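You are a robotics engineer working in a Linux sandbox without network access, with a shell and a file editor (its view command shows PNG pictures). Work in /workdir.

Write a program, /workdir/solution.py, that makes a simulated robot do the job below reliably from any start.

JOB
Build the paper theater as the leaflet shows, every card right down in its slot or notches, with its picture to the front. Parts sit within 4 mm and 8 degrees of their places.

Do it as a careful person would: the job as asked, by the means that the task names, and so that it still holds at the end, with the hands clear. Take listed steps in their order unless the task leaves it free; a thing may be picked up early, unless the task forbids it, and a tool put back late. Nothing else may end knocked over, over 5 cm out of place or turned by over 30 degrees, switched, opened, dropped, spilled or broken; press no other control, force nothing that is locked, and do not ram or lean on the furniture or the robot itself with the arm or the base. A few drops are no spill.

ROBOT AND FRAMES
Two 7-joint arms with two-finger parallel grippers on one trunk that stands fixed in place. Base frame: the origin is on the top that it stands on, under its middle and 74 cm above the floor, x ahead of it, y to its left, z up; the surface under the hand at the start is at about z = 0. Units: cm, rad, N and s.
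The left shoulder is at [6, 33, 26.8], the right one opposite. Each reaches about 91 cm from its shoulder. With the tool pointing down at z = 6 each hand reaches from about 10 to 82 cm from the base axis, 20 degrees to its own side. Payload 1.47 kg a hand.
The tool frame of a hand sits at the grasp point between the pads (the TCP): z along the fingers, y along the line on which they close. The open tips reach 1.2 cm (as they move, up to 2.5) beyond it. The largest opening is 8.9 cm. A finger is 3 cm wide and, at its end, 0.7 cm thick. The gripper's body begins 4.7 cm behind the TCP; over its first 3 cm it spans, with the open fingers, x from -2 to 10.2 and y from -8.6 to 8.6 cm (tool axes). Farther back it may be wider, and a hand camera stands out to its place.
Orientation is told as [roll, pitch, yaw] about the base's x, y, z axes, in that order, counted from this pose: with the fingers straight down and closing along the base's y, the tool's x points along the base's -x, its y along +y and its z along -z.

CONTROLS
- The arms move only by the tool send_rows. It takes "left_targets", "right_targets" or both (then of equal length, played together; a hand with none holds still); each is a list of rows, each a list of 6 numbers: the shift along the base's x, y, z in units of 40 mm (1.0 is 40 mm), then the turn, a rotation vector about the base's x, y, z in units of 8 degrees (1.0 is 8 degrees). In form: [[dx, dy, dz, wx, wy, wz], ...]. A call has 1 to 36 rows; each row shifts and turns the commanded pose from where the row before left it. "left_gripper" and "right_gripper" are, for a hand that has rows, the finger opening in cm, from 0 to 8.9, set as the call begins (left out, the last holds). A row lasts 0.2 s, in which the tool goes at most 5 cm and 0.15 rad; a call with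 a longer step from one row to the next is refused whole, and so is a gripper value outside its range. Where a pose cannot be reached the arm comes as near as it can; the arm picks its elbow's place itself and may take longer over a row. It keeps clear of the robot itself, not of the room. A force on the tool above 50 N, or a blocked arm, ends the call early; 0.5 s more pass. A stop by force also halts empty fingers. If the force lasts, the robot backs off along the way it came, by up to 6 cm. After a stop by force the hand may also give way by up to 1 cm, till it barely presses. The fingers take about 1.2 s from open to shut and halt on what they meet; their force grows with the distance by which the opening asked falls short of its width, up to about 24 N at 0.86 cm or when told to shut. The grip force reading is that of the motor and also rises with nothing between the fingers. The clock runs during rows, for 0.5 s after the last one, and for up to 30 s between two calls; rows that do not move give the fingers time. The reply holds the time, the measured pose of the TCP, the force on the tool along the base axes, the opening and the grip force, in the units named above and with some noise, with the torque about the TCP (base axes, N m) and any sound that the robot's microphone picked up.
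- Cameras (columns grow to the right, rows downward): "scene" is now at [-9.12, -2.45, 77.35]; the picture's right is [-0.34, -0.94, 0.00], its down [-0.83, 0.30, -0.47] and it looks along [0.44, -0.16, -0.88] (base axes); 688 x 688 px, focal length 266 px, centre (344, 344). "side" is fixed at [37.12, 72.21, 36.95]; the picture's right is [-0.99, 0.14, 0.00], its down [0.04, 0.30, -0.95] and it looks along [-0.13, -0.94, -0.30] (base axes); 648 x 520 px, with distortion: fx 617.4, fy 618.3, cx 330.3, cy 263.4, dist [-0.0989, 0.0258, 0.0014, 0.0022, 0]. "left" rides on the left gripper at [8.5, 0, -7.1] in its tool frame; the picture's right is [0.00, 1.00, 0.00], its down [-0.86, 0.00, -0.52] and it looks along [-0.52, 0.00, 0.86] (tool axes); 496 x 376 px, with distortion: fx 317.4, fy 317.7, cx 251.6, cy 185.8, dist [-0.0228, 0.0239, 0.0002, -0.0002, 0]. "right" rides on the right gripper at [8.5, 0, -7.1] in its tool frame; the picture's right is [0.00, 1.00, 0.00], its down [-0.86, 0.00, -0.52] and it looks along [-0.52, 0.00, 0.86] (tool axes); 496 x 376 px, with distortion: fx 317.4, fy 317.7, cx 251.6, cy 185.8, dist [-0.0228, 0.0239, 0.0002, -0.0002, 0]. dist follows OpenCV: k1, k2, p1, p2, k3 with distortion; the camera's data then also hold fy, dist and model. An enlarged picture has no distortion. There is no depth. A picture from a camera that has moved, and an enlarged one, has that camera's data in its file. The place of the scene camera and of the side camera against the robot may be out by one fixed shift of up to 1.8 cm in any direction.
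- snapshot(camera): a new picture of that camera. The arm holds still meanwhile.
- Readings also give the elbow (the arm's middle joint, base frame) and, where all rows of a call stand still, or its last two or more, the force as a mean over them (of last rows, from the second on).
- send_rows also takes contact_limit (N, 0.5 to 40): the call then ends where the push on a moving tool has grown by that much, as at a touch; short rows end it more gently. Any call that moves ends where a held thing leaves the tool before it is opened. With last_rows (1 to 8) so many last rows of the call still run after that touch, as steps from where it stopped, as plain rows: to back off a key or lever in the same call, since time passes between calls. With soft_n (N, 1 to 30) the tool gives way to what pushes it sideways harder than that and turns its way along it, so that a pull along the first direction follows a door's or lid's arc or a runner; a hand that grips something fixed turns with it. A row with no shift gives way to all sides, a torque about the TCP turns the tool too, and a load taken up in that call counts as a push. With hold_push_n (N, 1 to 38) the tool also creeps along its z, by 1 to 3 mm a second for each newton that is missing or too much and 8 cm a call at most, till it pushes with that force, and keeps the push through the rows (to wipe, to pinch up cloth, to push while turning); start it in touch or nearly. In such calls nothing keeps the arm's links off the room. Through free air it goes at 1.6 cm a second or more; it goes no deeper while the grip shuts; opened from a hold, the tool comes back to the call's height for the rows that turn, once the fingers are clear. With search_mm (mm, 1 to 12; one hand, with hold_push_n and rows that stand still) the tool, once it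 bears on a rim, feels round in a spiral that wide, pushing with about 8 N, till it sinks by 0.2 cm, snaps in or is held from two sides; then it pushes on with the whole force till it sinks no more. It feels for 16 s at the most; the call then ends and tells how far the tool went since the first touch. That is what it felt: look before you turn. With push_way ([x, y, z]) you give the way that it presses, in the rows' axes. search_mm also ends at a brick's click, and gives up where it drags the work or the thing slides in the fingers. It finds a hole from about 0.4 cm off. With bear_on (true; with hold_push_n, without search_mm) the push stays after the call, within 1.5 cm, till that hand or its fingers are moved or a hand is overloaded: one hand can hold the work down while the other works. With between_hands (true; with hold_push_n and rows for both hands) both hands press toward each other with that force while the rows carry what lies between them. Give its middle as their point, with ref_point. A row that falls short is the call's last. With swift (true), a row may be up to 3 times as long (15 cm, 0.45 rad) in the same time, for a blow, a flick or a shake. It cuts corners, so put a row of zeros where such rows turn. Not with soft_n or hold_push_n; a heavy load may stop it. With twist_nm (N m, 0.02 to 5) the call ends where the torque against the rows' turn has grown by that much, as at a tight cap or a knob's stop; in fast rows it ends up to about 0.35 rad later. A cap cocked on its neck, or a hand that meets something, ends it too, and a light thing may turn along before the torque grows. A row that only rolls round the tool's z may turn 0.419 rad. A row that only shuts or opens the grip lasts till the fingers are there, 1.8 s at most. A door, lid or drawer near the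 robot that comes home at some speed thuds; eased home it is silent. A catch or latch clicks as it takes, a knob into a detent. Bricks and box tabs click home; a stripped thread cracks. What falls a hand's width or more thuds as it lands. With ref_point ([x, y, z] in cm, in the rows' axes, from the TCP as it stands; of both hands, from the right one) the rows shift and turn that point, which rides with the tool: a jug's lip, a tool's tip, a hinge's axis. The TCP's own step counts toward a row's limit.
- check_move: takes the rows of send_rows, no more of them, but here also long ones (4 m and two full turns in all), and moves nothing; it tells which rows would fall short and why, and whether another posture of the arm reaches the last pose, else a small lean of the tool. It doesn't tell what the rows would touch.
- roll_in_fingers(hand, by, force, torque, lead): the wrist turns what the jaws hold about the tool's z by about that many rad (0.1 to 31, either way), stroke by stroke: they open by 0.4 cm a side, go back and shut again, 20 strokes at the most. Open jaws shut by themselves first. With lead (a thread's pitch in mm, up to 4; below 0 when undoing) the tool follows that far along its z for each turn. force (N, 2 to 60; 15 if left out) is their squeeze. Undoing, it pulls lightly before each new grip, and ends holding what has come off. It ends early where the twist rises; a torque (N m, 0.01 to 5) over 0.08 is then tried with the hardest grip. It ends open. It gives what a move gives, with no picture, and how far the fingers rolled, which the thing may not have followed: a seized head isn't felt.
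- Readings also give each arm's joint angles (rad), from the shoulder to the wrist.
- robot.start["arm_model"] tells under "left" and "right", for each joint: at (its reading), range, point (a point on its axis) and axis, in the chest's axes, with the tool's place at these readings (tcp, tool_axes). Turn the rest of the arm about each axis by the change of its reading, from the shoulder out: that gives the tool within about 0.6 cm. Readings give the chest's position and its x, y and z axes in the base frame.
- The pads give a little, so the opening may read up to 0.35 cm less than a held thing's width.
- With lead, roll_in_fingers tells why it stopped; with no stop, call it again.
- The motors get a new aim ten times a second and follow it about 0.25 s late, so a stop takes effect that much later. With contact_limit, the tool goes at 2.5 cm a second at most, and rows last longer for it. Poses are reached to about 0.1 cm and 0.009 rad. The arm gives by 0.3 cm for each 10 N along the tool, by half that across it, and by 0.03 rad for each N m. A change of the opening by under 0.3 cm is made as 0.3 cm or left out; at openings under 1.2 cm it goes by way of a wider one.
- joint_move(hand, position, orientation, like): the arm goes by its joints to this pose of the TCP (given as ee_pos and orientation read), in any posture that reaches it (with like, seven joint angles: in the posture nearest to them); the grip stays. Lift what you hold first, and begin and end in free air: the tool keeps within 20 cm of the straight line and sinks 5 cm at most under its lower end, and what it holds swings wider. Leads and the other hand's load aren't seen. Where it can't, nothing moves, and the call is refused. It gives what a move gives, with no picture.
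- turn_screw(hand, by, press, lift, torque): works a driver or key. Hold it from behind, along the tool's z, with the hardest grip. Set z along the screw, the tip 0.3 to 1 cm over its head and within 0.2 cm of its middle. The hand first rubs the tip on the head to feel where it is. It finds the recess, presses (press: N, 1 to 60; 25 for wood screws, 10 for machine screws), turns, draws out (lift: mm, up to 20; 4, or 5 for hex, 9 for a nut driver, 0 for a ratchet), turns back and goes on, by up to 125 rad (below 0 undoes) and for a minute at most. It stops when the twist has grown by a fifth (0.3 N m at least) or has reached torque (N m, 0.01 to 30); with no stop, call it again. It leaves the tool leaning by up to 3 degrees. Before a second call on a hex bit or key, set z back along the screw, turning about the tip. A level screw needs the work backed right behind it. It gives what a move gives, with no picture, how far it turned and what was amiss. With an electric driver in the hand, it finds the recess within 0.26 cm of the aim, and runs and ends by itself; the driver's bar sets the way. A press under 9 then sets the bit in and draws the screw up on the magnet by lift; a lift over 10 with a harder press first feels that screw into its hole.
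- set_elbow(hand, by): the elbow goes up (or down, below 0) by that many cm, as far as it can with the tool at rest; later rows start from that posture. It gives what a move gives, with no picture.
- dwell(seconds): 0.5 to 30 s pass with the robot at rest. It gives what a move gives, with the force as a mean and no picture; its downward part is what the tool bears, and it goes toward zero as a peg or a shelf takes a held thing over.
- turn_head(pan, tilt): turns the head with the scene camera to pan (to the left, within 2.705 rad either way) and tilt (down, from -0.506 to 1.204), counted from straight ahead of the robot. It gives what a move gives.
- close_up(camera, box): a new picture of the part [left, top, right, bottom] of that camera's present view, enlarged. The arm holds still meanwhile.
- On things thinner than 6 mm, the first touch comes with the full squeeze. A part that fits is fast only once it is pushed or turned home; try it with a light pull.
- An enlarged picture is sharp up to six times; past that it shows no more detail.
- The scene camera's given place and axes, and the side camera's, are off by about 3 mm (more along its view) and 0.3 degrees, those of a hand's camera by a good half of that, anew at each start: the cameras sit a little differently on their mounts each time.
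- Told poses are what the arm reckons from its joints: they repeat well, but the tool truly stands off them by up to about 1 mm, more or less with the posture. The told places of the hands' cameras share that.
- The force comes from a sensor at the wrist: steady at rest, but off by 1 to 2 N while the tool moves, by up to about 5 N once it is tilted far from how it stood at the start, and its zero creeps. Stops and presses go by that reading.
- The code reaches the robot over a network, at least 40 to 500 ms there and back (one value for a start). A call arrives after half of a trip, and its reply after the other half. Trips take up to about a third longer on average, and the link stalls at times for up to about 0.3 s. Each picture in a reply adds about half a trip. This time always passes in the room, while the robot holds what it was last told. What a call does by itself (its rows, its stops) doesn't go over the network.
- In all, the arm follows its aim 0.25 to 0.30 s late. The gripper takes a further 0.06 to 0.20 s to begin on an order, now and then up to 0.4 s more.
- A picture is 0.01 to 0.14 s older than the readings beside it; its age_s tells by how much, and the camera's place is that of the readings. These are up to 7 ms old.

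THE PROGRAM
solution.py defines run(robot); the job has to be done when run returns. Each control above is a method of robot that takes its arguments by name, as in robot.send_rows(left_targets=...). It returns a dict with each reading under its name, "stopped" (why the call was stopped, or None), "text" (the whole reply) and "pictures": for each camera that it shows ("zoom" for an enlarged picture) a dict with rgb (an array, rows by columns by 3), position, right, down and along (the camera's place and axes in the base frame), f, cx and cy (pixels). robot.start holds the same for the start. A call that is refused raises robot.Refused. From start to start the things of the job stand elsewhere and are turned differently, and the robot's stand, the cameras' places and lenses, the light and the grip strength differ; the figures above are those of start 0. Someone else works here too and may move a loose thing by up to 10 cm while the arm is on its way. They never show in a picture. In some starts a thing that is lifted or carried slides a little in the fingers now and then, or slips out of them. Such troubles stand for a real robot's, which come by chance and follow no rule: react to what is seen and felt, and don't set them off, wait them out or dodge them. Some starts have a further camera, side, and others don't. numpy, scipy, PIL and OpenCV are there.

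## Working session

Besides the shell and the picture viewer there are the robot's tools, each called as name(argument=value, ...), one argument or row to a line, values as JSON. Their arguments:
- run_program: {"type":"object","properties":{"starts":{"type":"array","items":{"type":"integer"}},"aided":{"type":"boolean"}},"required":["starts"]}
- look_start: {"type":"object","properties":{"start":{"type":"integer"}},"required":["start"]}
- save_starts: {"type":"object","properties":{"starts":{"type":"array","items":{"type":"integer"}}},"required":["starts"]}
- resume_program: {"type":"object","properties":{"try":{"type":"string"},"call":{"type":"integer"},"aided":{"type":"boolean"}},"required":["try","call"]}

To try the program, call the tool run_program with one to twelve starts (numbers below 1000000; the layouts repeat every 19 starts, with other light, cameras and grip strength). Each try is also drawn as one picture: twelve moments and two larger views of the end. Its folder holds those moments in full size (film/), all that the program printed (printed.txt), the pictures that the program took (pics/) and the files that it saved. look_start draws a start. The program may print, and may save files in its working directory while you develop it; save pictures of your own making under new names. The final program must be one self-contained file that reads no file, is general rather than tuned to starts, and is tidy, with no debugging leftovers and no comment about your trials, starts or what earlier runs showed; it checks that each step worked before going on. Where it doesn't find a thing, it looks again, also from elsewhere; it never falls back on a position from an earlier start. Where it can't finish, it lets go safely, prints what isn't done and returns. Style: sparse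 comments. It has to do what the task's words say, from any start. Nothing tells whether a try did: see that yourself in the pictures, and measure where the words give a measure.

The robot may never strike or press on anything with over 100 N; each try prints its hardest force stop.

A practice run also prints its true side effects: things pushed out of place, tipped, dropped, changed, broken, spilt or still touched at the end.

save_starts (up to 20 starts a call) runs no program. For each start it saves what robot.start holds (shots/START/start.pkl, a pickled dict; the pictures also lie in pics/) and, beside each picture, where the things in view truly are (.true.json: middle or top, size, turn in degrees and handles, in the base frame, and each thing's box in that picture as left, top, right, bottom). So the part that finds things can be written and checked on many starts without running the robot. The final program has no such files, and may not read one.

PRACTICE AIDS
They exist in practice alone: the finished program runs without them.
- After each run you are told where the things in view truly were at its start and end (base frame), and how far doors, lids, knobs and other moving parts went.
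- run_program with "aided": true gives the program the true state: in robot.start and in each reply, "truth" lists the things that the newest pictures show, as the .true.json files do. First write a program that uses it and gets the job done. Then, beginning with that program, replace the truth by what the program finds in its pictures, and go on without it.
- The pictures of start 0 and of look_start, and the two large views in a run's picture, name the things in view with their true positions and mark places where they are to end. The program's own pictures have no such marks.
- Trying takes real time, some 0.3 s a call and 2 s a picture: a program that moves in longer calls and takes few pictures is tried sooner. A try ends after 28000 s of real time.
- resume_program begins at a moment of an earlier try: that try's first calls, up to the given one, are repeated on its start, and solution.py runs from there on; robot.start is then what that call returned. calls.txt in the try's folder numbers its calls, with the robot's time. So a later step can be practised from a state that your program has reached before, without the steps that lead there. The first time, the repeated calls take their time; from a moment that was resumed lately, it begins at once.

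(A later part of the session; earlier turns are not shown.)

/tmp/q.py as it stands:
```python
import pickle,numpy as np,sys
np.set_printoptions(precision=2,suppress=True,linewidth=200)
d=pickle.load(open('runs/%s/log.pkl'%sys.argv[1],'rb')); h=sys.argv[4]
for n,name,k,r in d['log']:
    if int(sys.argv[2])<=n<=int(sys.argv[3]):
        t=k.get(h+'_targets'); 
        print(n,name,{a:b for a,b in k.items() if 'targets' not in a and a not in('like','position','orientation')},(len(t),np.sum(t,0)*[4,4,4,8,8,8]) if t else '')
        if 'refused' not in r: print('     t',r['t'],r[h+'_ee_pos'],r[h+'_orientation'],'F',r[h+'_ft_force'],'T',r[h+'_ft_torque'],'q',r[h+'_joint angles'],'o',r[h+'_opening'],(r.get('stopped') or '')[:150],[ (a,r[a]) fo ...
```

```bash
cd /workdir && sed -i "s/if 'refused' not in r:/if 'refused' not in r and 't' in r:/" /tmp/q.py && python3 /tmp/q.py 066_start118 833 843 right | cut -c1-330; ls runs/066_start118/pics | grep -v json | sed -n '120,175p' | tr '\n' ' '; cat dev/mont.py | head -30; grep -n "833\|82[0-3]\|84[0-9]" runs/066_start118/calls.txt | head -30
```

```text
833 close_up {'camera': 'scene', 'box': [324, 309, 515, 500]} 
834 joint_move {'hand': 'right'} 
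     t 2402.1 [28.17, -5.98, 27.06] [0.785, 0.0, 2.094] F [0.2, -0.1, -0.2] T [-0.01, -0.01, -0.02] q [0.785, 0.213, -0.035, 1.712, 0.182, 1.984, 1.801] o 0.29  []
835 send_rows {'contact_limit': 4} (36, array([  0.,   0., -18.,   0.,   0.,   0.]))
     t 2410.2 [28.16, -5.94, 9.05] [0.784, -0.002, 2.096] F [0.1, 0.1, -0.6] T [-0.04, 0.02, 0.0] q [0.784, 0.428, -0.017, 1.951, 0.176, 1.532, 1.731] o 0.29  []
836 send_rows {'contact_limit': 4} (3, array([ 0. ,  0. , -1.5,  0. ,  0. ,  0. ]))
     t 2411.8 [28.12, -5.91, 7.58] [0.783, -0.003, 2.093] F [1.3, 0.3, 0.4] T [0.02, 0.06, -0.08] q [0.782, 0.456, -0.017, 1.958, 0.18, 1.497, 1.724] o 0.29  []
837 send_rows {'right_gripper': 3} (3, array([0., 0., 0., 0., 0., 0.]))
     t 2413.7 [28.1, -5.91, 7.56] [0.783, -0.003, 2.093] F [0.5, 0.2, -0.4] T [-0.04, 0.05, 0.0] q [0.782, 0.456, -0.017, 1.96, 0.18, 1.496, 1.724] o 2.99  []
838 send_rows {} (7, array([4.29, 2.47, 4.95, 0.  , 0.  , 0.  ]))
     t 2415.9 [32.45, -3.54, 12.48] [0.782, -0.003, 2.093] F [0.3, -0.3, -0.5] T [-0.01, 0.04, -0.03] q [0.759, 0.511, -0.024, 1.707, 0.164, 1.693, 1.735] o 2.99  []
839 send_rows {} (4, array([0.  , 0.  , 9.53, 0.  , 0.  , 0.  ]))
     t 2417.6 [32.4, -3.55, 22.03] [0.782, -0.003, 2.093] F [0.3, 0.3, -0.5] T [-0.07, 0.04, 0.01] q [0.75, 0.407, -0.019, 1.585, 0.166, 1.918, 1.772] o 2.99  []
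840 joint_move {'hand': 'right'} 
     t 2420.0 [41.21, -40.17, 34.19] [0.244, -0.308, 1.964] F [0.0, 0.0, -0.1] T [-0.01, -0.02, 0.01] q [-0.096, -0.077, -0.159, 1.772, 0.079, 1.826, 0.892] o 2.99  []
841 joint_move {'hand': 'right'} 
     t 2422.5 [15.18, -60.77, 43.3] [-0.005, 0.002, 1.895] F [0.2, -0.2, -0.3] T [0.03, 0.01, -0.01] q [-1.206, -0.552, -0.031, 1.95, -0.012, 1.74, 0.012] o 2.99  []
842 close_up {'camera': 'scene', 'box': [167, 253, 508, 595]} 
843 close_up {'camera': 'scene', 'box': [169, 301, 503, 635]} 
449_right.png 463_zoom.png 464_zoom.png 469_right.png 472_right.png 485_zoom.png 486_zoom.png 491_right.png 494_right.png 507_zoom.png 508_zoom.png 512_right.png 515_right.png 535_zoom.png 536_zoom.png 543_right.png 556_zoom.png 557_zoom.png 576_zoom.png 577_zoom.png 597_zoom.png 598_zoom.png 624_zoom.png 640_zoom.png 641_zoom.png 645_right.png 659_zoom.png 660_zoom.png 681_zoom.png 682_zoom.png 701_zoom.png 702_zoom.png 729_zoom.png 732_right.png 734_right.png 743_zoom.png 748_left.png 751_left.png 754_left.png 758_left.png 761_left.png 764_left.png 766_left.png 775_zoom.png 778_left.png 780_left.png 788_left.png 791_left.png 798_zoom.png 801_left.png 803_left.png 810_left.png 818_right.png 820_right.png 829_zoom.png 832_right.png import glob,os,sys,cv2,numpy as np
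# mont.py out cols w run:n,n,n ...
out,cols,w=sys.argv[1],int(sys.argv[2]),int(sys.argv[3]); ims=[]
for a in sys.argv[4:]:
    run,ns=a.split(':'); fs={int(os.path.basename(f).split('_')[0]):f for f in glob.glob('/workdir/runs/%s/pics/*.png'%run)}
    for x in ns.split(','):
        lo,hi=(map(int,x.split('-')) if '-' in x else (int(x),int(x)))
        for n in sorted(k for k in fs if lo<=k<=hi):
            im=cv2.resize(cv2.imread(fs[n]),(w,w*3//4),interpolation=cv2.INTER_AREA); cv2.putText(im,'%s %s'%(run.split('start')[1],os.path.basename(fs[n])[:-4]),(3,16),0,0.55,(0,0,255),2); ims.append(im)
ims+=[np.zeros_like(ims[0])]*(-len(ims)%cols)
cv2.imwrite(out,np.vstack([np.hstack(ims[i:i+cols]) for i in range(0,len(ims),cols)]))
318:318 821.7 s send_rows
319:319 823.0 s send_rows
323:323 833.5 s joint_move
327:327 841.9 s send_rows
328:328 843.9 s joint_move
329:329 846.8 s joint_move
330:330 847.9 s send_rows
331:331 848.2 s snapshot
601:601 1823.0 s send_rows
609:609 1842.4 s joint_move
610:610 1844.8 s joint_move
611:611 1847.3 s joint_move
612:612 1847.7 s close_up
613:613 1849.0 s close_up
820:820 2387.9 s send_rows
821:821 2389.4 s send_rows
822:822 2393.2 s joint_move
823:823 2394.2 s send_rows
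833:833 2422.8 s close_up
840:840 2437.8 s joint_move
841:841 2440.3 s joint_move
842:842 2443.1 s joint_move
843:843 2445.3 s send_rows
844:844 2445.7 s snapshot
845:845 2449.6 s joint_move
846:846 2452.2 s joint_move
847:847 2452.5 s close_up
848:848 2455.1 s send_rows
849:849 2457.4 s joint_move
959:959 2833.6 s send_rows
```

```bash
cd /workdir && ls runs/066_start118/pics | grep -v json | sort -n | awk -F_ '$1>795 && $1<850' | tr '\n' ' '; ls runs/066_start118/film | head -30; python3 dev/mont.py /tmp/m.png 4 480 066_start118:798-850
```

```text
798_zoom.png 801_left.png 803_left.png 810_left.png 818_right.png 820_right.png 829_zoom.png 832_right.png 834_right.png 842_zoom.png 847_left.png 00_0s.png
01_58s.png
02_153s.png
03_242s.png
04_493s.png
05_763s.png
06_1063s.png
07_1335s.png
08_1830s.png
09_2260s.png
10_2930s.png
11_3094s.png
```

View /tmp/m.png

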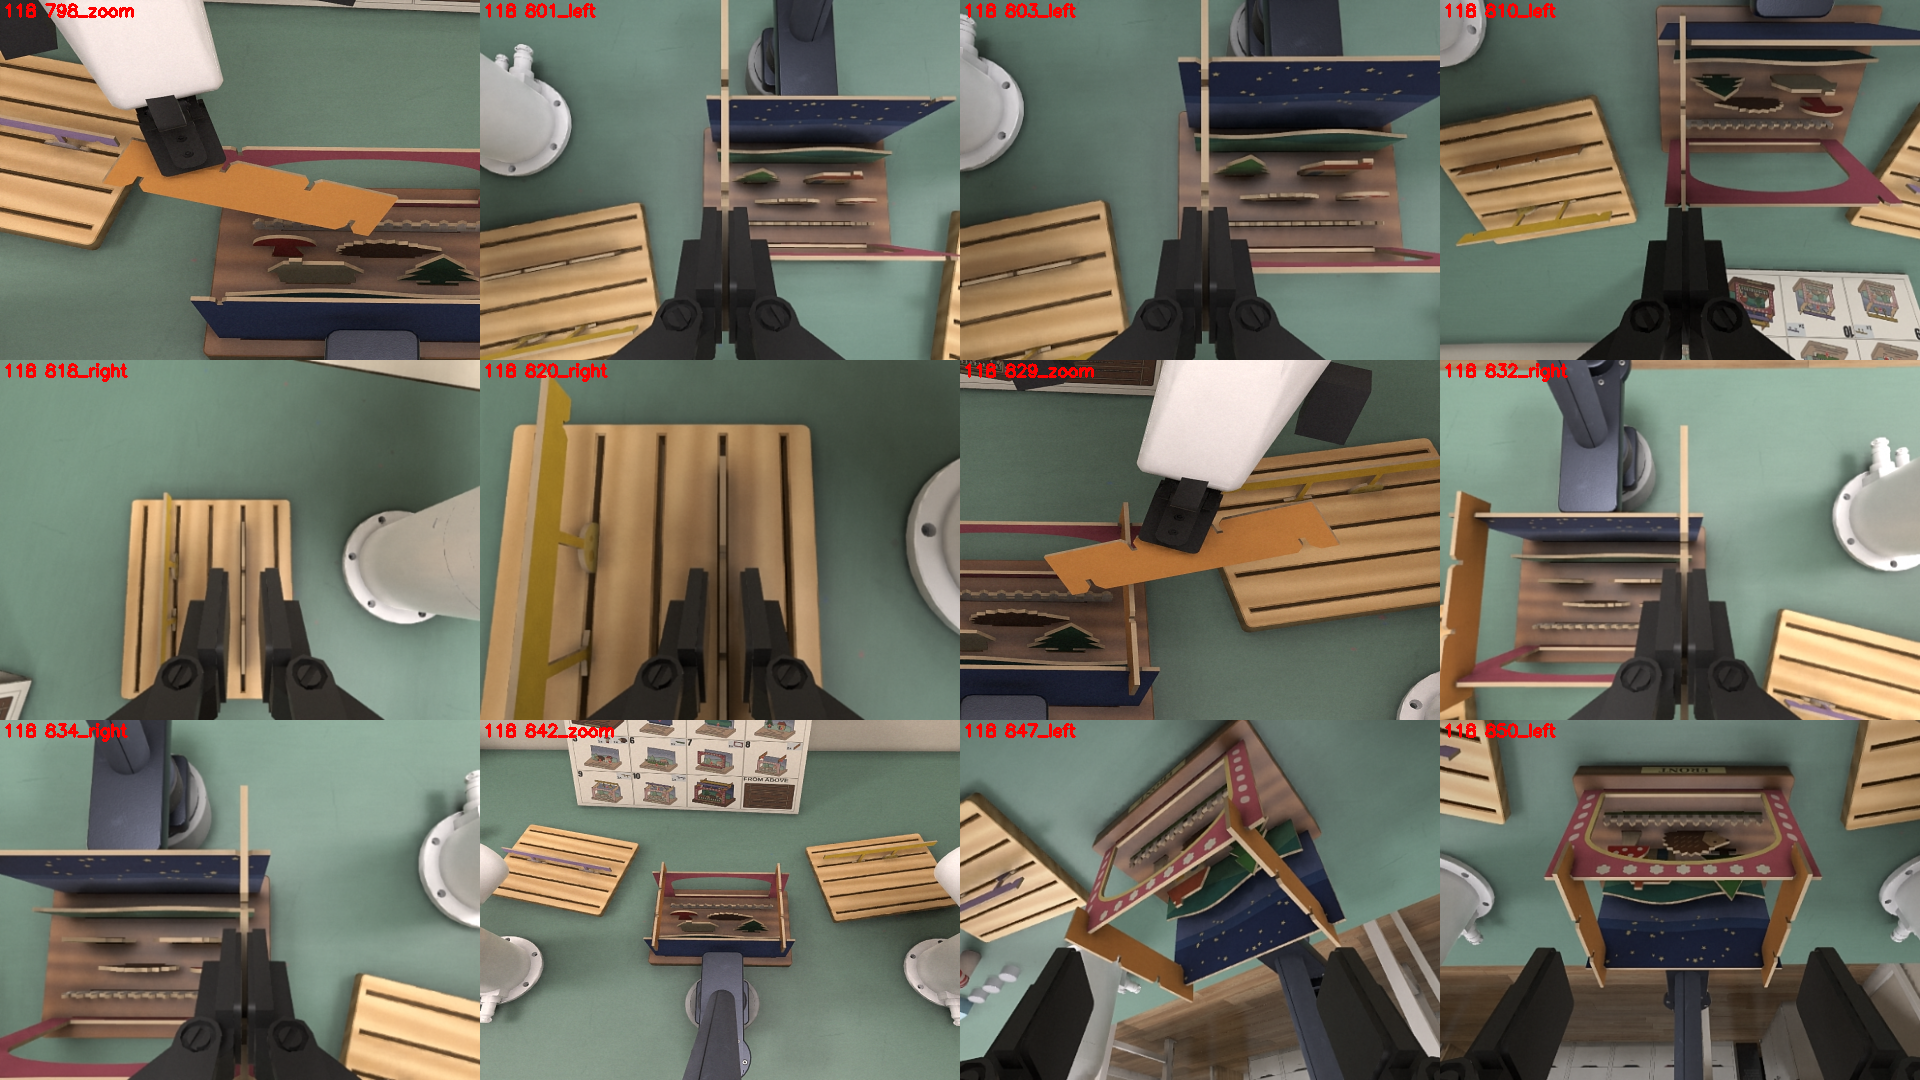

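```bash
cd /workdir && ls runs/066_start118/pics | grep -v json | sort -n | awk -F_ '$1>860 && $1<935' | tr '\n' ' '; python3 dev/mont.py /tmp/m.png 4 480 066_start118:875-925
```

```text
865_right.png 867_right.png 874_zoom.png 881_zoom.png 882_zoom.png 887_right.png 890_right.png 901_zoom.png 910_zoom.png 911_zoom.png 915_left.png 921_right.png 924_zoom.png 929_right.png 932_right.png 
```

View /tmp/m.png

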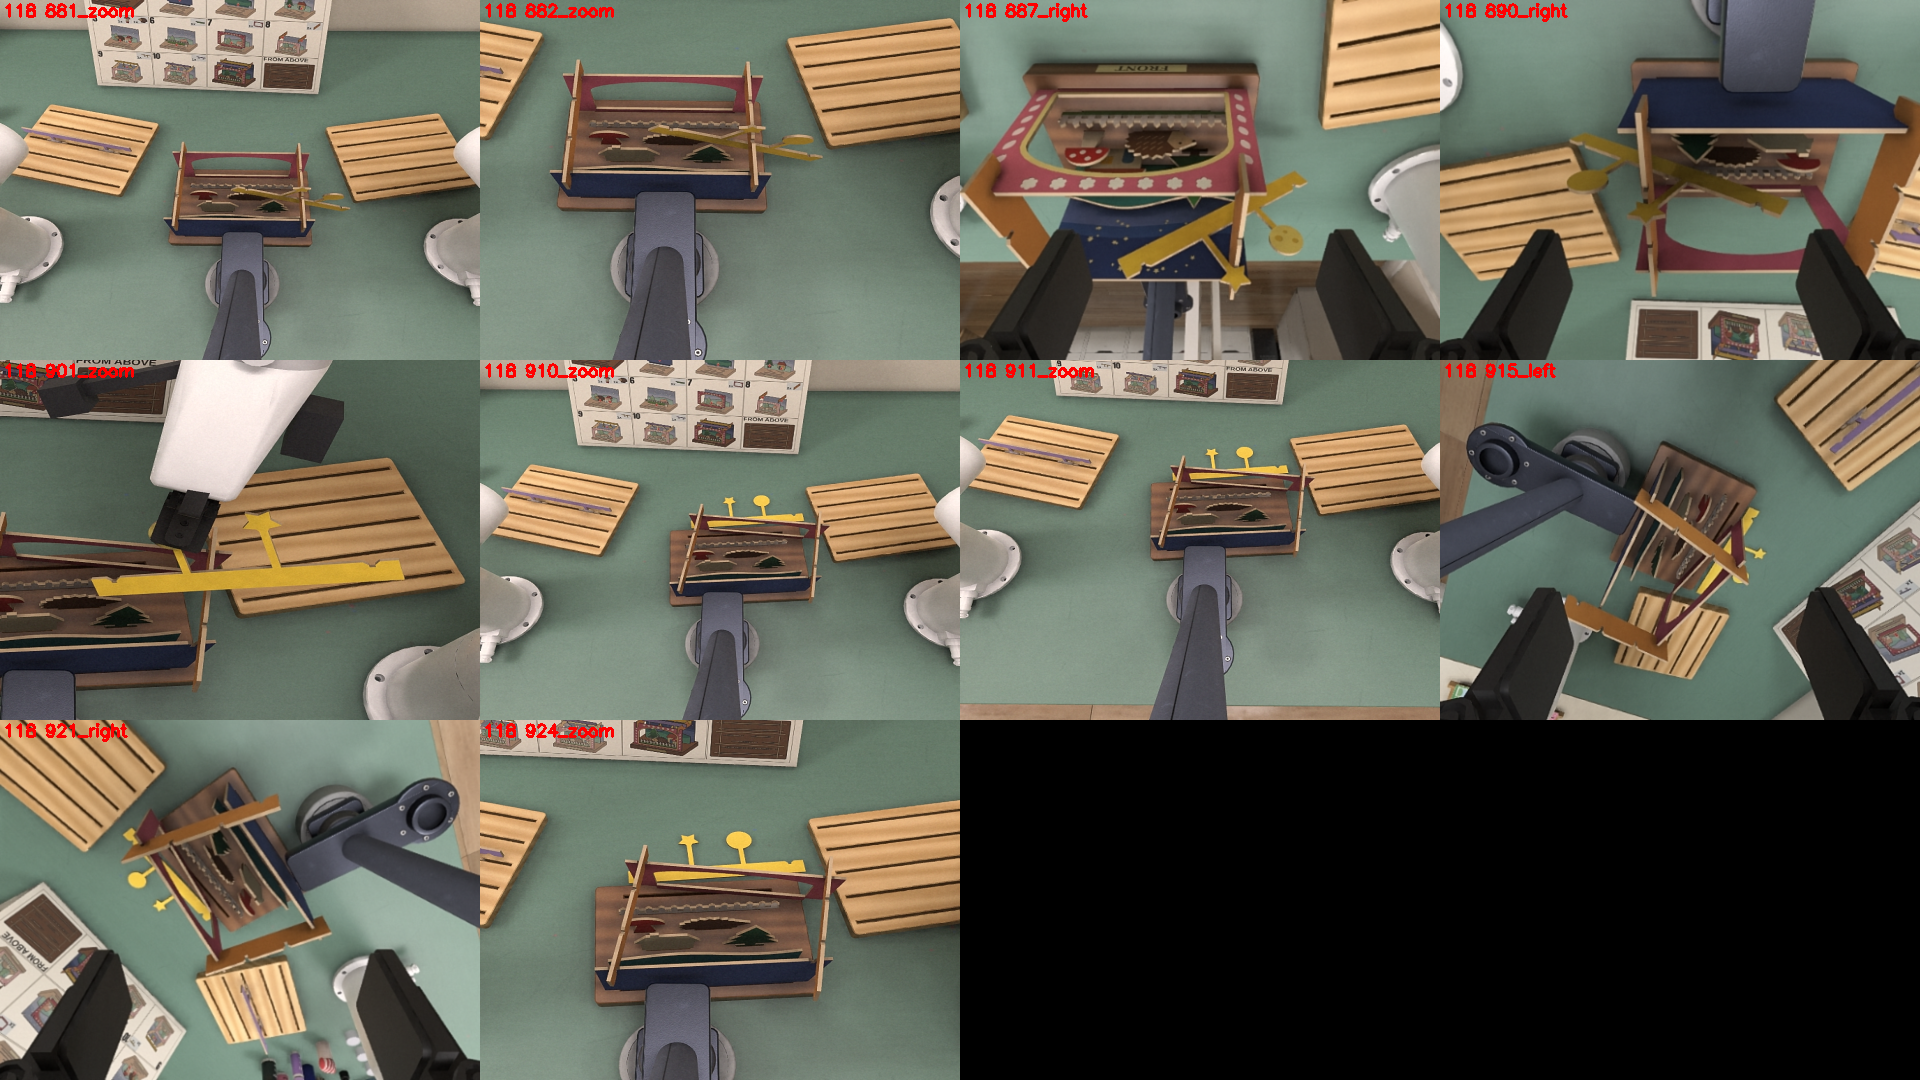

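```bash
cd /workdir && cat src/c_vision3.py
```

```text
# ---------------------------------------------------------------- getting hold of a fallen card

MAP_CELL = 0.25
MAP = np.stack(np.meshgrid(np.arange(-30, 74, MAP_CELL), np.arange(-76, 76, MAP_CELL), 0, indexing="ij"), -1)[:, :, 0]
FEET = ((0, 0, 5.7), (6, 33, 7.7), (6, -33, 7.7))
HEADINGS = 24
AWKWARD = 16
GAPE = 1.7

Grasp = namedtuple("Grasp", "cost plan tool opening")
Slide = namedtuple("Slide", "cost hand station tools bears_down")


def table_edge(overview):
    """How far forward the table's front edge lies."""
    x, y = np.arange(3, -28, -0.1), np.r_[-20:-11, 12:21]
    strange = overview.at(np.stack(np.broadcast_arrays(x[None], y[:, None], 0), -1), overview.strange)[1]
    rough = x[np.argmax(np.median(strange, axis=0) > 0)]
    edges = Edges(np.stack(np.broadcast_arrays(rough, y, 0), 1), np.tile([1.0, 0, 0], (len(y), 1)))
    _, off, shows = nearest_edges(overview.view, np.eye(4), edges, None, 0.7)
    return rough + np.median(off[shows]) if shows.any() else -np.inf


def map_cells(points):
    cells = np.rint((points[..., :2] - MAP[0, 0, :2]) / MAP_CELL).astype(int)
    return tuple(np.clip(cells[..., axis], 0, MAP.shape[axis] - 1) for axis in (0, 1))


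def distance_to(mask):
    return cv2.distanceTransform((~mask).astype(np.uint8), cv2.DIST_L2, 5) * MAP_CELL


@functools.cache
def hand_points(opening, step):
    """Points all over the gripper's surface."""
    points = []
    for box in hand_boxes(opening) + np.tile([-0.08, 0.08], 3):
        axes = [np.linspace(a, b, 2 + int((b - a) / step)) for a, b in box.reshape(3, 2)]
        grid = np.stack(np.meshgrid(*axes), -1).reshape(-1, 3)
        points.append(grid[((grid == box[0::2]) | (grid == box[1::2])).any(1)])
    return np.vstack(points)


class Terrain:
    """How high things stand on the table: the known ones, and whatever else the sightings show."""

    def __init__(self, boards, cards, sightings, fallen=np.zeros((0, 3))):
        self.boards, self.edge = boards, table_edge(sightings[0])
        self.standing = np.vstack([apply(card.berth.pose, card.fine) for card in cards])
        bare, covered, under_card = np.zeros((3, *MAP.shape[:2]), bool)
        for sighting in sightings:
            in_sight, strange = sighting.at(MAP, sighting.strange)
            bare |= in_sight & (strange < -0.5)
            covered |= in_sight & (strange > 0.5)
        under_card[map_cells(fallen)] = True
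        to_feet = np.min([norm(MAP[..., :2] - (x, y)) - radius for x, y, radius in FEET], 0)
        things = covered & ~bare & ~grown(under_card, 13) & (to_feet > 1) & (MAP[..., 0] > self.edge + 0.8)
        things = grown(~grown(~things, 5), 5)
        tops = np.zeros(things.shape, np.float32)
        np.maximum.at(tops, map_cells(self.standing), self.standing[:, 2] + 0.1)
        self.heights = np.max([top_under(boards, MAP), cv2.dilate(tops, np.ones((3, 3))), 3.0 * (to_feet < 0),
                               things * np.minimum(10 + 1.2 * distance_to(~things), 27)], 0).astype(np.float32)
        self.heights[MAP[..., 0] < self.edge + 0.25] = -70
        self.highest = cv2.dilate(self.heights, cv2.getStructuringElement(cv2.MORPH_ELLIPSE, (37, 37)))

    def under(self, points):
        return self.heights[map_cells(points)]

    def around(self, points):
        return self.highest[map_cells(points)]

    def clearance(self, tools, opening, step=0.6):
        """How high the gripper is above all things, for each of its poses."""
        tools = np.asarray(tools)
        points = hand_points(opening, step) @ tools[..., :3, :3].swapaxes(-1, -2) + tools[..., None, :3, 3]
        return (points[..., 2] - self.under(points)).min(-1)


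@functools.cache
def all_grips(card):
    """The usual grips, and others all round the outline that give the pads enough to hold."""
    grips, flat = list(card.grips), card.fine[:, ::2]
    for lean in np.radians(np.arange(-165, 181, 15)):
        axes = np.array([(math.cos(lean), -math.sin(lean)), (-math.sin(lean), -math.cos(lean))])
        across, along = axes @ flat.T
        for aside in np.linspace(across.min() + 0.7, across.max() - 0.7, 2 * int(np.ptp(across) / 2.4) + 1):
            beneath = along[np.abs(across - aside) < 1.4]
            for depth in (2.1, 1.6, 1.2):
                tip = beneath.min() + depth
                area, (u, z) = 0.04 * (beneath < tip).sum(), (aside, tip) @ axes
                leverage = abs(aside - axes[0] @ card.centre[::2])
                if area > 1.2:
                    grips.append(Grip(u, z, lean, 1.5 + 2 * min(abs(lean), 1.5) + 0.25 * leverage
                                      + 0.8 * short_of(area, 4) + 1.5 * short_of(depth, 2)))
    body = hand_boxes(1)[14:]
    return [grip for grip in grips
            if max(box_distance(body, apply(holding(grip, flip), card.points)) for flip in (0, np.pi)) > 0.3]


def is_awkward(grip, flip):
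    """Whether a card held so cannot be stood up."""
    return abs(grip.lean) > deg(80) or holding(grip, flip)[0, 2] < -0.1


def cheapest_ways(costs, start, turn_length):
    """From a start in a grid of costs by heading, x and y: the cost of getting to each node, and the node before."""
    nodes = np.arange(costs.size).reshape(costs.shape)
    links = []
    for step in ((1, 0, 0), (0, 1, 0), (0, 0, 1), (0, 1, 1), (0, 1, -1)):
        weights = (costs + np.roll(costs, step, (0, 1, 2))) / 2 * (turn_length if step[0] else math.hypot(*step))
        usable = np.isfinite(weights)
        links.append((weights[usable], nodes[usable], np.roll(nodes, step, (0, 1, 2))[usable]))
    weights, heads, tails = map(np.concatenate, zip(*links))
    graph = csr_matrix((weights, (heads, tails)), (costs.size,) * 2)
    totals, before = dijkstra(graph, directed=False, indices=nodes[start], return_predecessors=True)
    return totals.reshape(costs.shape), before


class Salvage:
    """Plans for a card that lies at some pose: to take it by its faces, or to slide it to the table's edge for that."""

    def __init__(self, planner, card, pose, terrain, failed):
        self.planner, self.card, self.pose, self.terrain, self.failed = planner, card, pose, terrain, failed
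        self.centre, self.slope = apply(pose, card.centre), math.acos(min(abs(pose[2, 1]), 1))
        self.landing = functools.cache(self.best_landing)

    def best_landing(self, hand, grip, flip):
        if is_awkward(grip, flip):
            return Landing(AWKWARD, None, None, None)
        return self.planner.landing(self.card, hand, holding(grip, flip), self.card.seats, self.card.rests, AWKWARD)

    def hand_cost(self, hand):
        return 0.06 * norm(self.centre - self.planner.arms[hand].points[0])

    def doubt(self, hand, tool):
        """What speaks against a tool pose because ones like it have failed."""
        return sum((3 + 2 * (hand == its_hand)) * are_close(tool, other, 2.5, 0.4)
                   + 1.5 * are_close(tool, other, 1.5, 4) for its_hand, other in self.failed)

    def approach(self, hand, tool, card_pose, opening):
        """The station for moving the open fingers over a card's edge; its cost tells of any crowding."""
        points = apply(card_pose, self.card.points)
        local = apply(inverse(tool), points)
        back = tool @ shift(z=local[np.abs(local[:, 0]) < 2, 2].min() - TIP - 1.2)
        way = [tool, (tool + back) / 2] + [shift(z=up) @ back for up in (0, 2, 5, 9, 14)]
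        gap = self.terrain.clearance(way, opening).min()
        if gap < 0 or min(box_distance(hand_boxes(opening), apply(inverse(pose), points)) for pose in way) < 0.35:
            return Station(99, back, None)
        station = self.planner.station(hand, back, max(CRUISE + 5 - back[2, 3], 5), self.terrain, [tool])
        return station._replace(cost=station.cost + 8 * short_of(gap, 0.3))

    def grasp(self):
        """The best way to take the card as it lies; one that leads to no berth is awkward."""
        options = []
        for grip, flip in itertools.product(all_grips(self.card), (0, np.pi)):
            square = self.pose @ inverse(holding(grip, flip))
            for pitch, wider in ((0, 0), (20, 0.2), (-20, 0.2), (40, 0.5), (-40, 0.5)):
                cost = grip.cost + AWKWARD * is_awkward(grip, flip) + (pitch / 16) ** 2
                tool = square @ shift(z=TIP - 0.6) @ turn(x=deg(pitch)) @ shift(z=0.6 - TIP)
                if tool[2, 2] < 0.3 and self.terrain.clearance(tool, GAPE + wider, 20) > 0:
                    options += [(cost + self.hand_cost(hand) + self.doubt(hand, tool),
                                 hand, grip, flip, tool, GAPE + wider) for hand in HANDS]
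        best = Grasp(TOO_COSTLY, None, None, None)
        for cost, hand, grip, flip, tool, opening in sorted(options, key=lambda option: option[0])[:600]:
            if cost + 1 >= best.cost:
                break
            pick = self.approach(hand, tool, self.pose, opening)
            if cost + pick.cost < best.cost:
                landing = self.landing(hand, grip, flip)
                cost += pick.cost + (landing.cost if cost < AWKWARD or landing.berth else 0)
                plan = Plan(cost, hand, holding(grip, flip), pick, landing)
                best = min(best, Grasp(cost, plan, tool, opening), key=by_cost)
        return best

    def way_out(self, tool):
        """The shift after which the grasped card can be lifted without hooking under a standing one."""
        standing, points = KDTree(self.terrain.standing), apply(self.pose, self.card.points)

        def cost(way):
            path = np.vstack([np.linspace(0, way, 1 + int(4 * norm(way))), np.linspace(way, way + (0, 0, 14), 57)])
            hits = np.isfinite(standing.query(points + path[:, None], distance_upper_bound=0.17)[0]).sum()
            gap = self.terrain.clearance([shift(*place) @ tool for place in np.linspace(0, way, 6)], 0.3).min()
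            return hits + 5 * norm(way[:2]) + 0.1 * way[2] + 1e4 * (gap < 0)

        level = np.cross(self.pose[:3, 1], (0, 0, 1))
        return min((aside * level + (0, 0, up) for aside in range(-8, 9, 2) for up in (4, 7)), key=cost)

    def edge_goals(self, hand):
        """By heading, poses of the card part way over the table's edge at which a level hand takes it well."""
        card, edge = self.card, self.terrain.edge
        lying = (shift(z=HALF_THICK) @ turn(z=yaw_of(self.pose)) @ turn(x=math.copysign(np.pi / 2, self.pose[2, 1]))
                 @ shift(*-card.centre))
        grips = [(grip, flip) for grip in all_grips(card) for flip in (0, np.pi) if not is_awkward(grip, flip)]
        holds = np.array([holding(*grip) for grip in grips])
        for heading in range(HEADINGS):
            pose = turn(z=2 * np.pi * heading / HEADINGS) @ lying
            tools = pose @ inverse(holds)
            inside = -0.3 - tools[:, 0] @ (0, 0, TIP, 1) - 1.55 * np.abs(tools[:, 0, 0])
            costs = [grip.cost for grip, _ in grips] + 12 * (1 - tools[:, 0, 2]) + short_of(inside, 1.5)
            usable = np.flatnonzero((tools[:, 0, 2] > 0.85) & (inside > 0.7))
            for k in sorted(usable, key=costs.item)[:4]:
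                landing = self.landing(hand, *grips[k])
                if landing.berth:
                    forward = shift(edge + inside[k])
                    yield costs[k] + landing.cost, heading, forward @ tools[k], forward @ pose
                    break

    def sliding_costs(self, nodes):
        """What it costs to have the card at nodes of the map, by its heading, and how much of it is on obstacles."""
        terrain, rim = self.terrain, apply(self.pose, self.card.points)
        blocked = terrain.heights > 0.3
        for board in terrain.boards:
            if rim[:, 2].min() > board.top - 0.3 and top_under([board], self.centre):
                blocked &= (top_under([board], MAP) == 0) | (terrain.heights > board.top + 0.3)
        nearness = short_of(distance_to(blocked), 1.6) ** 2 + 3 * blocked
        overlaps = np.zeros((2, HEADINGS, *blocked[nodes].shape))
        for k in range(HEADINGS):
            footprint = np.zeros((101, 101), np.float32)
            flat = apply(turn(z=2 * np.pi * k / HEADINGS) @ shift(*-self.centre) @ self.pose, self.card.fine)
            footprint[tuple(np.rint(flat[:, :2].T / MAP_CELL).astype(int) + 50)] = MAP_CELL ** 2
            overlaps[:, k] = [cv2.filter2D(np.float32(field), -1, footprint)[nodes] for field in (blocked, nearness)]
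        inside = MAP[nodes][..., 0] - terrain.edge
        costs = (1 + np.maximum(overlaps[1], 0) + 0.3 * short_of(distance_to(terrain.heights > 6)[nodes], 8)
                 + sum(0.4 * short_of(norm(MAP[nodes] - (x, y, 0)), radius + 8) for x, y, radius in FEET)
                 + 2 * short_of(inside, 4) + np.where(inside > 0.2, 0, np.inf))
        costs[:, [0, -1]] = costs[:, :, [0, -1]] = np.inf
        return costs, overlaps[0]

    def way_to_edge(self):
        """Moves (x, y, yaw) from where the card lies, about a cm apart, along the best way to the table's edge."""
        cell = map_cells(self.centre)
        nodes = tuple(slice(index % 4, None, 4) for index in cell)
        start, places = (0, cell[0] // 4, cell[1] // 4), MAP[nodes][..., :2]
        away = norm(places - self.centre[:2])
        costs, overlap = self.sliding_costs(nodes)
        costs[overlap > 0.3 + overlap[start] * (away < 9)] = np.inf
        elbow_room = distance_to(self.terrain.heights > 0.3)[nodes] - norm(self.card.points - self.card.centre).max()
        totals, before = cheapest_ways(costs, start, 4 + 0.02 * away + 0.5 * short_of(elbow_room, 4))
        ends = []
        for hand, arm in self.planner.arms.items():
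            for cost, heading, tool, goal in self.edge_goals(hand):
                row = np.abs(places[:, 0, 0] - apply(goal, self.card.centre)[0] - 0.3).argmin()
                for column, y in enumerate(places[0, :, 1]):
                    total = totals[heading, row, column] + 8 * cost + 0.5 * (abs(y - arm.points[0, 1]) - 17) ** 2
                    ends.append((total, hand, shift(y=y) @ tool, shift(y=y) @ goal, (heading, row, column)))
        for total, hand, tool, goal, node in sorted(ends, key=lambda end: end[0])[:80]:
            if total < np.inf and self.approach(hand, tool, goal, GAPE).cost + self.doubt(hand, tool) < 6:
                indices = [np.ravel_multi_index(node, costs.shape)]
                while before[indices[0]] >= 0:
                    indices.insert(0, before[indices[0]])
                headings, rows, columns = np.unravel_index(indices + indices[-1:], costs.shape)
                way = places[rows, columns] - self.centre[:2]
                way[0], way[-1] = 0, (apply(goal, self.card.centre) - self.centre)[:2]
                way[1:-1] = gaussian_filter1d(way, 1.5, axis=0, mode="nearest")[1:-1]
                return np.column_stack([way, np.unwrap(2 * np.pi * headings / HEADINGS)])
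        return None

    def motions(self, moves):
        return shift(*self.centre) @ np.array([planar(*move) for move in moves]) @ shift(*-self.centre)

    def presses(self, moves):
        """Ways for the shut fingertips to bear on the card and take it along: their costs and the tool's poses."""
        card, motions = self.card, self.motions(moves)
        firm = cv2.erode(card.mask, np.ones((8, 8)), borderValue=0)[::4, ::4]
        spots = apply(self.pose, upright(np.argwhere(firm.T) * 0.4 - (10, 0))) + (0, 0, HALF_THICK)
        hollow = spots[:, 2] - self.terrain.under(spots) - 2 * HALF_THICK
        costs = 0.3 * norm(spots - self.centre) + 3 * short_of(-hollow, -0.15)
        usable = np.flatnonzero(hollow < 1.3)
        for k in {*spread_over(usable, 12), usable[costs[usable].argmin()]} if len(usable) else ():
            levels = self.terrain.under(spots[k] + motions[:, :3, 3] - (0.4, 0, 0))
            count = np.argmin(np.r_[np.abs(levels - levels[0]) < 0.2, False])
            for yaw, lean in itertools.product(np.radians(np.arange(0, 360, 30)), np.radians([0, 25, -25])):
                tool = shift(*spots[k]) @ turn(z=yaw) @ turn(y=lean) @ shift(-1.3 * np.sign(lean)) @ ON_TIPTOE
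                # Dragged along the line on which they close, the fingers chatter.
                chatter = abs(tool[:2, 1] @ moves[-1, :2]) / (norm(moves[-1]) + 0.01)
                cost = costs[k] + 6 * abs(lean) + 4 * chatter ** 2 + 12 * (1 - count / len(moves))
                yield cost, motions[:count] @ tool

    def shoves(self, move):
        """Ways for the side of the shut fingers to push on a jutting part of the card, for about this move."""
        points, spread = apply(self.pose, self.card.points), 1.5 * norm(self.card.inside - self.card.centre).mean()
        wanted = move * (1, 1, spread)
        for bearing in np.radians(np.arange(0, 360, 20)):
            frame = planar(*self.centre[:2], bearing)
            along, across, heights = apply(inverse(frame), points).T
            jutting = np.flatnonzero(along < np.where(np.abs(across - across[:, None]) < 1, along, np.inf).min(1) + 0.2)
            for first in jutting[np.unique(np.round(3.5 * across[jutting] / spread), return_index=True)[1]]:
                effect = np.r_[frame[:2, 0], -across[first] / spread]
                likeness = effect @ wanted / (norm(effect) * norm(wanted))
                touching = frame @ shift(along[first], across[first])
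                level = self.terrain.under(apply(touching, corners((-4.3, -0.6, -0.8, 0.8, 0, 0)))).max()
                if likeness > 0.4 and 0 <= level < heights[first] + 0.05:
                    steps = np.linspace(0, effect / (1, 1, spread) * norm(wanted) / norm(effect), 8)
                    motions = self.motions([(*apply(turn(z=yaw / 2), (x, y, 0))[:2], yaw) for x, y, yaw in steps])
                    hindered = np.mean(self.terrain.under(apply(motions[-1], points)) > heights + 0.2)
                    for lean, flip in itertools.product((0, deg(25)), (0, np.pi)):
                        stance = shift(z=level) @ turn(y=lean) @ shift(-1.55) @ turn(z=flip) @ ON_TIPTOE
                        ready = touching @ shift(-1) @ stance
                        passed = apply(inverse(ready), np.vstack([points, points - (0, 0, 2)]))
                        if box_distance(hand_boxes(0), passed) > 0.3:
                            cost = 12 * (1 - likeness + hindered ** 0.5) + 4 * lean
                            yield cost, np.array([ready, *motions @ touching @ stance])

    def slide(self):
        """The best way to get the card a stage on; a turn, and the last bit to the edge, are stages of their own."""
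        way = self.way_to_edge() if self.slope < deg(42) else None
        if way is None:
            return None
        straight = np.argmax(np.r_[way[:, 2] != 0, True])
        count = straight - 4 * (straight == len(way) > 10)
        if self.slope > deg(4):
            rim = apply(self.pose, self.card.points)
            lies_flat = [self.terrain.under(rim + (x, y, 0)).max() < 0.3 for x, y, _ in way]
            count = min(count, 4 + np.argmax(lies_flat + [True]))
        must_turn = straight < min(4, len(way))
        handicap = -8 if must_turn or self.slope > deg(14) else 8
        move = way[min(straight + 3, len(way) - 1) if must_turn else min(count - 1, 7)]
        strokes = ([(cost + max(-handicap, 0), tools, True) for cost, tools in self.presses(way[:count])]
                   + [(cost + max(handicap, 0), tools, False) for cost, tools in self.shoves(move)])
        options = []
        for cost, tools, bears_down in strokes:
            if len(tools):
                inside = (tools @ inverse(tools[1 - bears_down]))[:, 0] @ np.r_[self.centre, 1] - self.terrain.edge
                going = (self.terrain.clearance(shift(z=0.5) @ tools, 0, 1.6) > 0) & (bears_down | (inside > 2.5))
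                reach = np.argmin(np.r_[going, False])
                for count, hand in itertools.product({reach, reach // 2, reach // 4}, HANDS):
                    if count > 2 - bears_down:
                        shortness = 12 * (1 - count / len(tools)) + 8 / count
                        options.append((cost + shortness + self.hand_cost(hand) + self.doubt(hand, tools[0]),
                                        hand, tools[:count], bears_down))
        best = Slide(TOO_COSTLY, *[None] * 4)
        for cost, hand, tools, bears_down in sorted(options, key=lambda option: option[0])[:200]:
            if cost + 1 >= best.cost:
                break
            if self.terrain.clearance(shift(z=0.5) @ tools, 0).min() > 0:
                rise = CRUISE + 3 - tools[0, 2, 3]
                station = self.planner.station(hand, tools[0], rise, self.terrain, tools[::-3][::-1])
                best = min(best, Slide(cost + station.cost, hand, station, tools, bears_down), key=by_cost)
        return best if best.hand else None


def laying_station(planner, terrain, card, hand, hold):
    """The station for setting a held card down aslant where the table is bare, so that it comes to lie flat."""
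    room = distance_to((terrain.heights > 0.3) | (terrain.heights < 0))
    points, options = apply(hold, card.points), []
    for yaw, tilt in itertools.product(np.radians(np.arange(0, 360, 30)), (deg(45), -deg(45))):
        tool = turn(z=yaw) @ turn(x=tilt) @ TOOL_DOWN
        lowest = apply(tool, np.vstack([points, hand_points(3, 20)]))[:, 2].min()
        tool = shift(*-apply(tool @ hold, card.centre)[:2], 0.5 - lowest) @ tool
        lying = apply(tool, points * (1, 1, 1.4) - (0, 0, 0.4 * points[:, 2].max()))
        for x, y in itertools.product(range(4, 25, 4), range(-24, 25, 4)):
            crowding = short_of(room[map_cells(lying + (x, y, 0))].min(), 4)
            far = math.hypot(x - 8, y - 16 * planner.arms[hand].side)
            options.append((crowding ** 2 + 0.1 * far, shift(x, y) @ tool))
    best = Station(TOO_COSTLY, None, None)
    for cost, tool in sorted(options, key=lambda option: option[0]):
        if cost + 1 >= best.cost:
            break
        away = tool @ shift(z=-7)
        if terrain.clearance([tool, away, shift(z=4) @ tool], 3).min() > 0:
            station = planner.station(hand, tool, CRUISE, terrain, [away])
            best = min(best, station._replace(cost=cost + station.cost), key=by_cost)
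    if best.posture is None:
        raise Trouble("there is no room to lay the card down")
    return best
```

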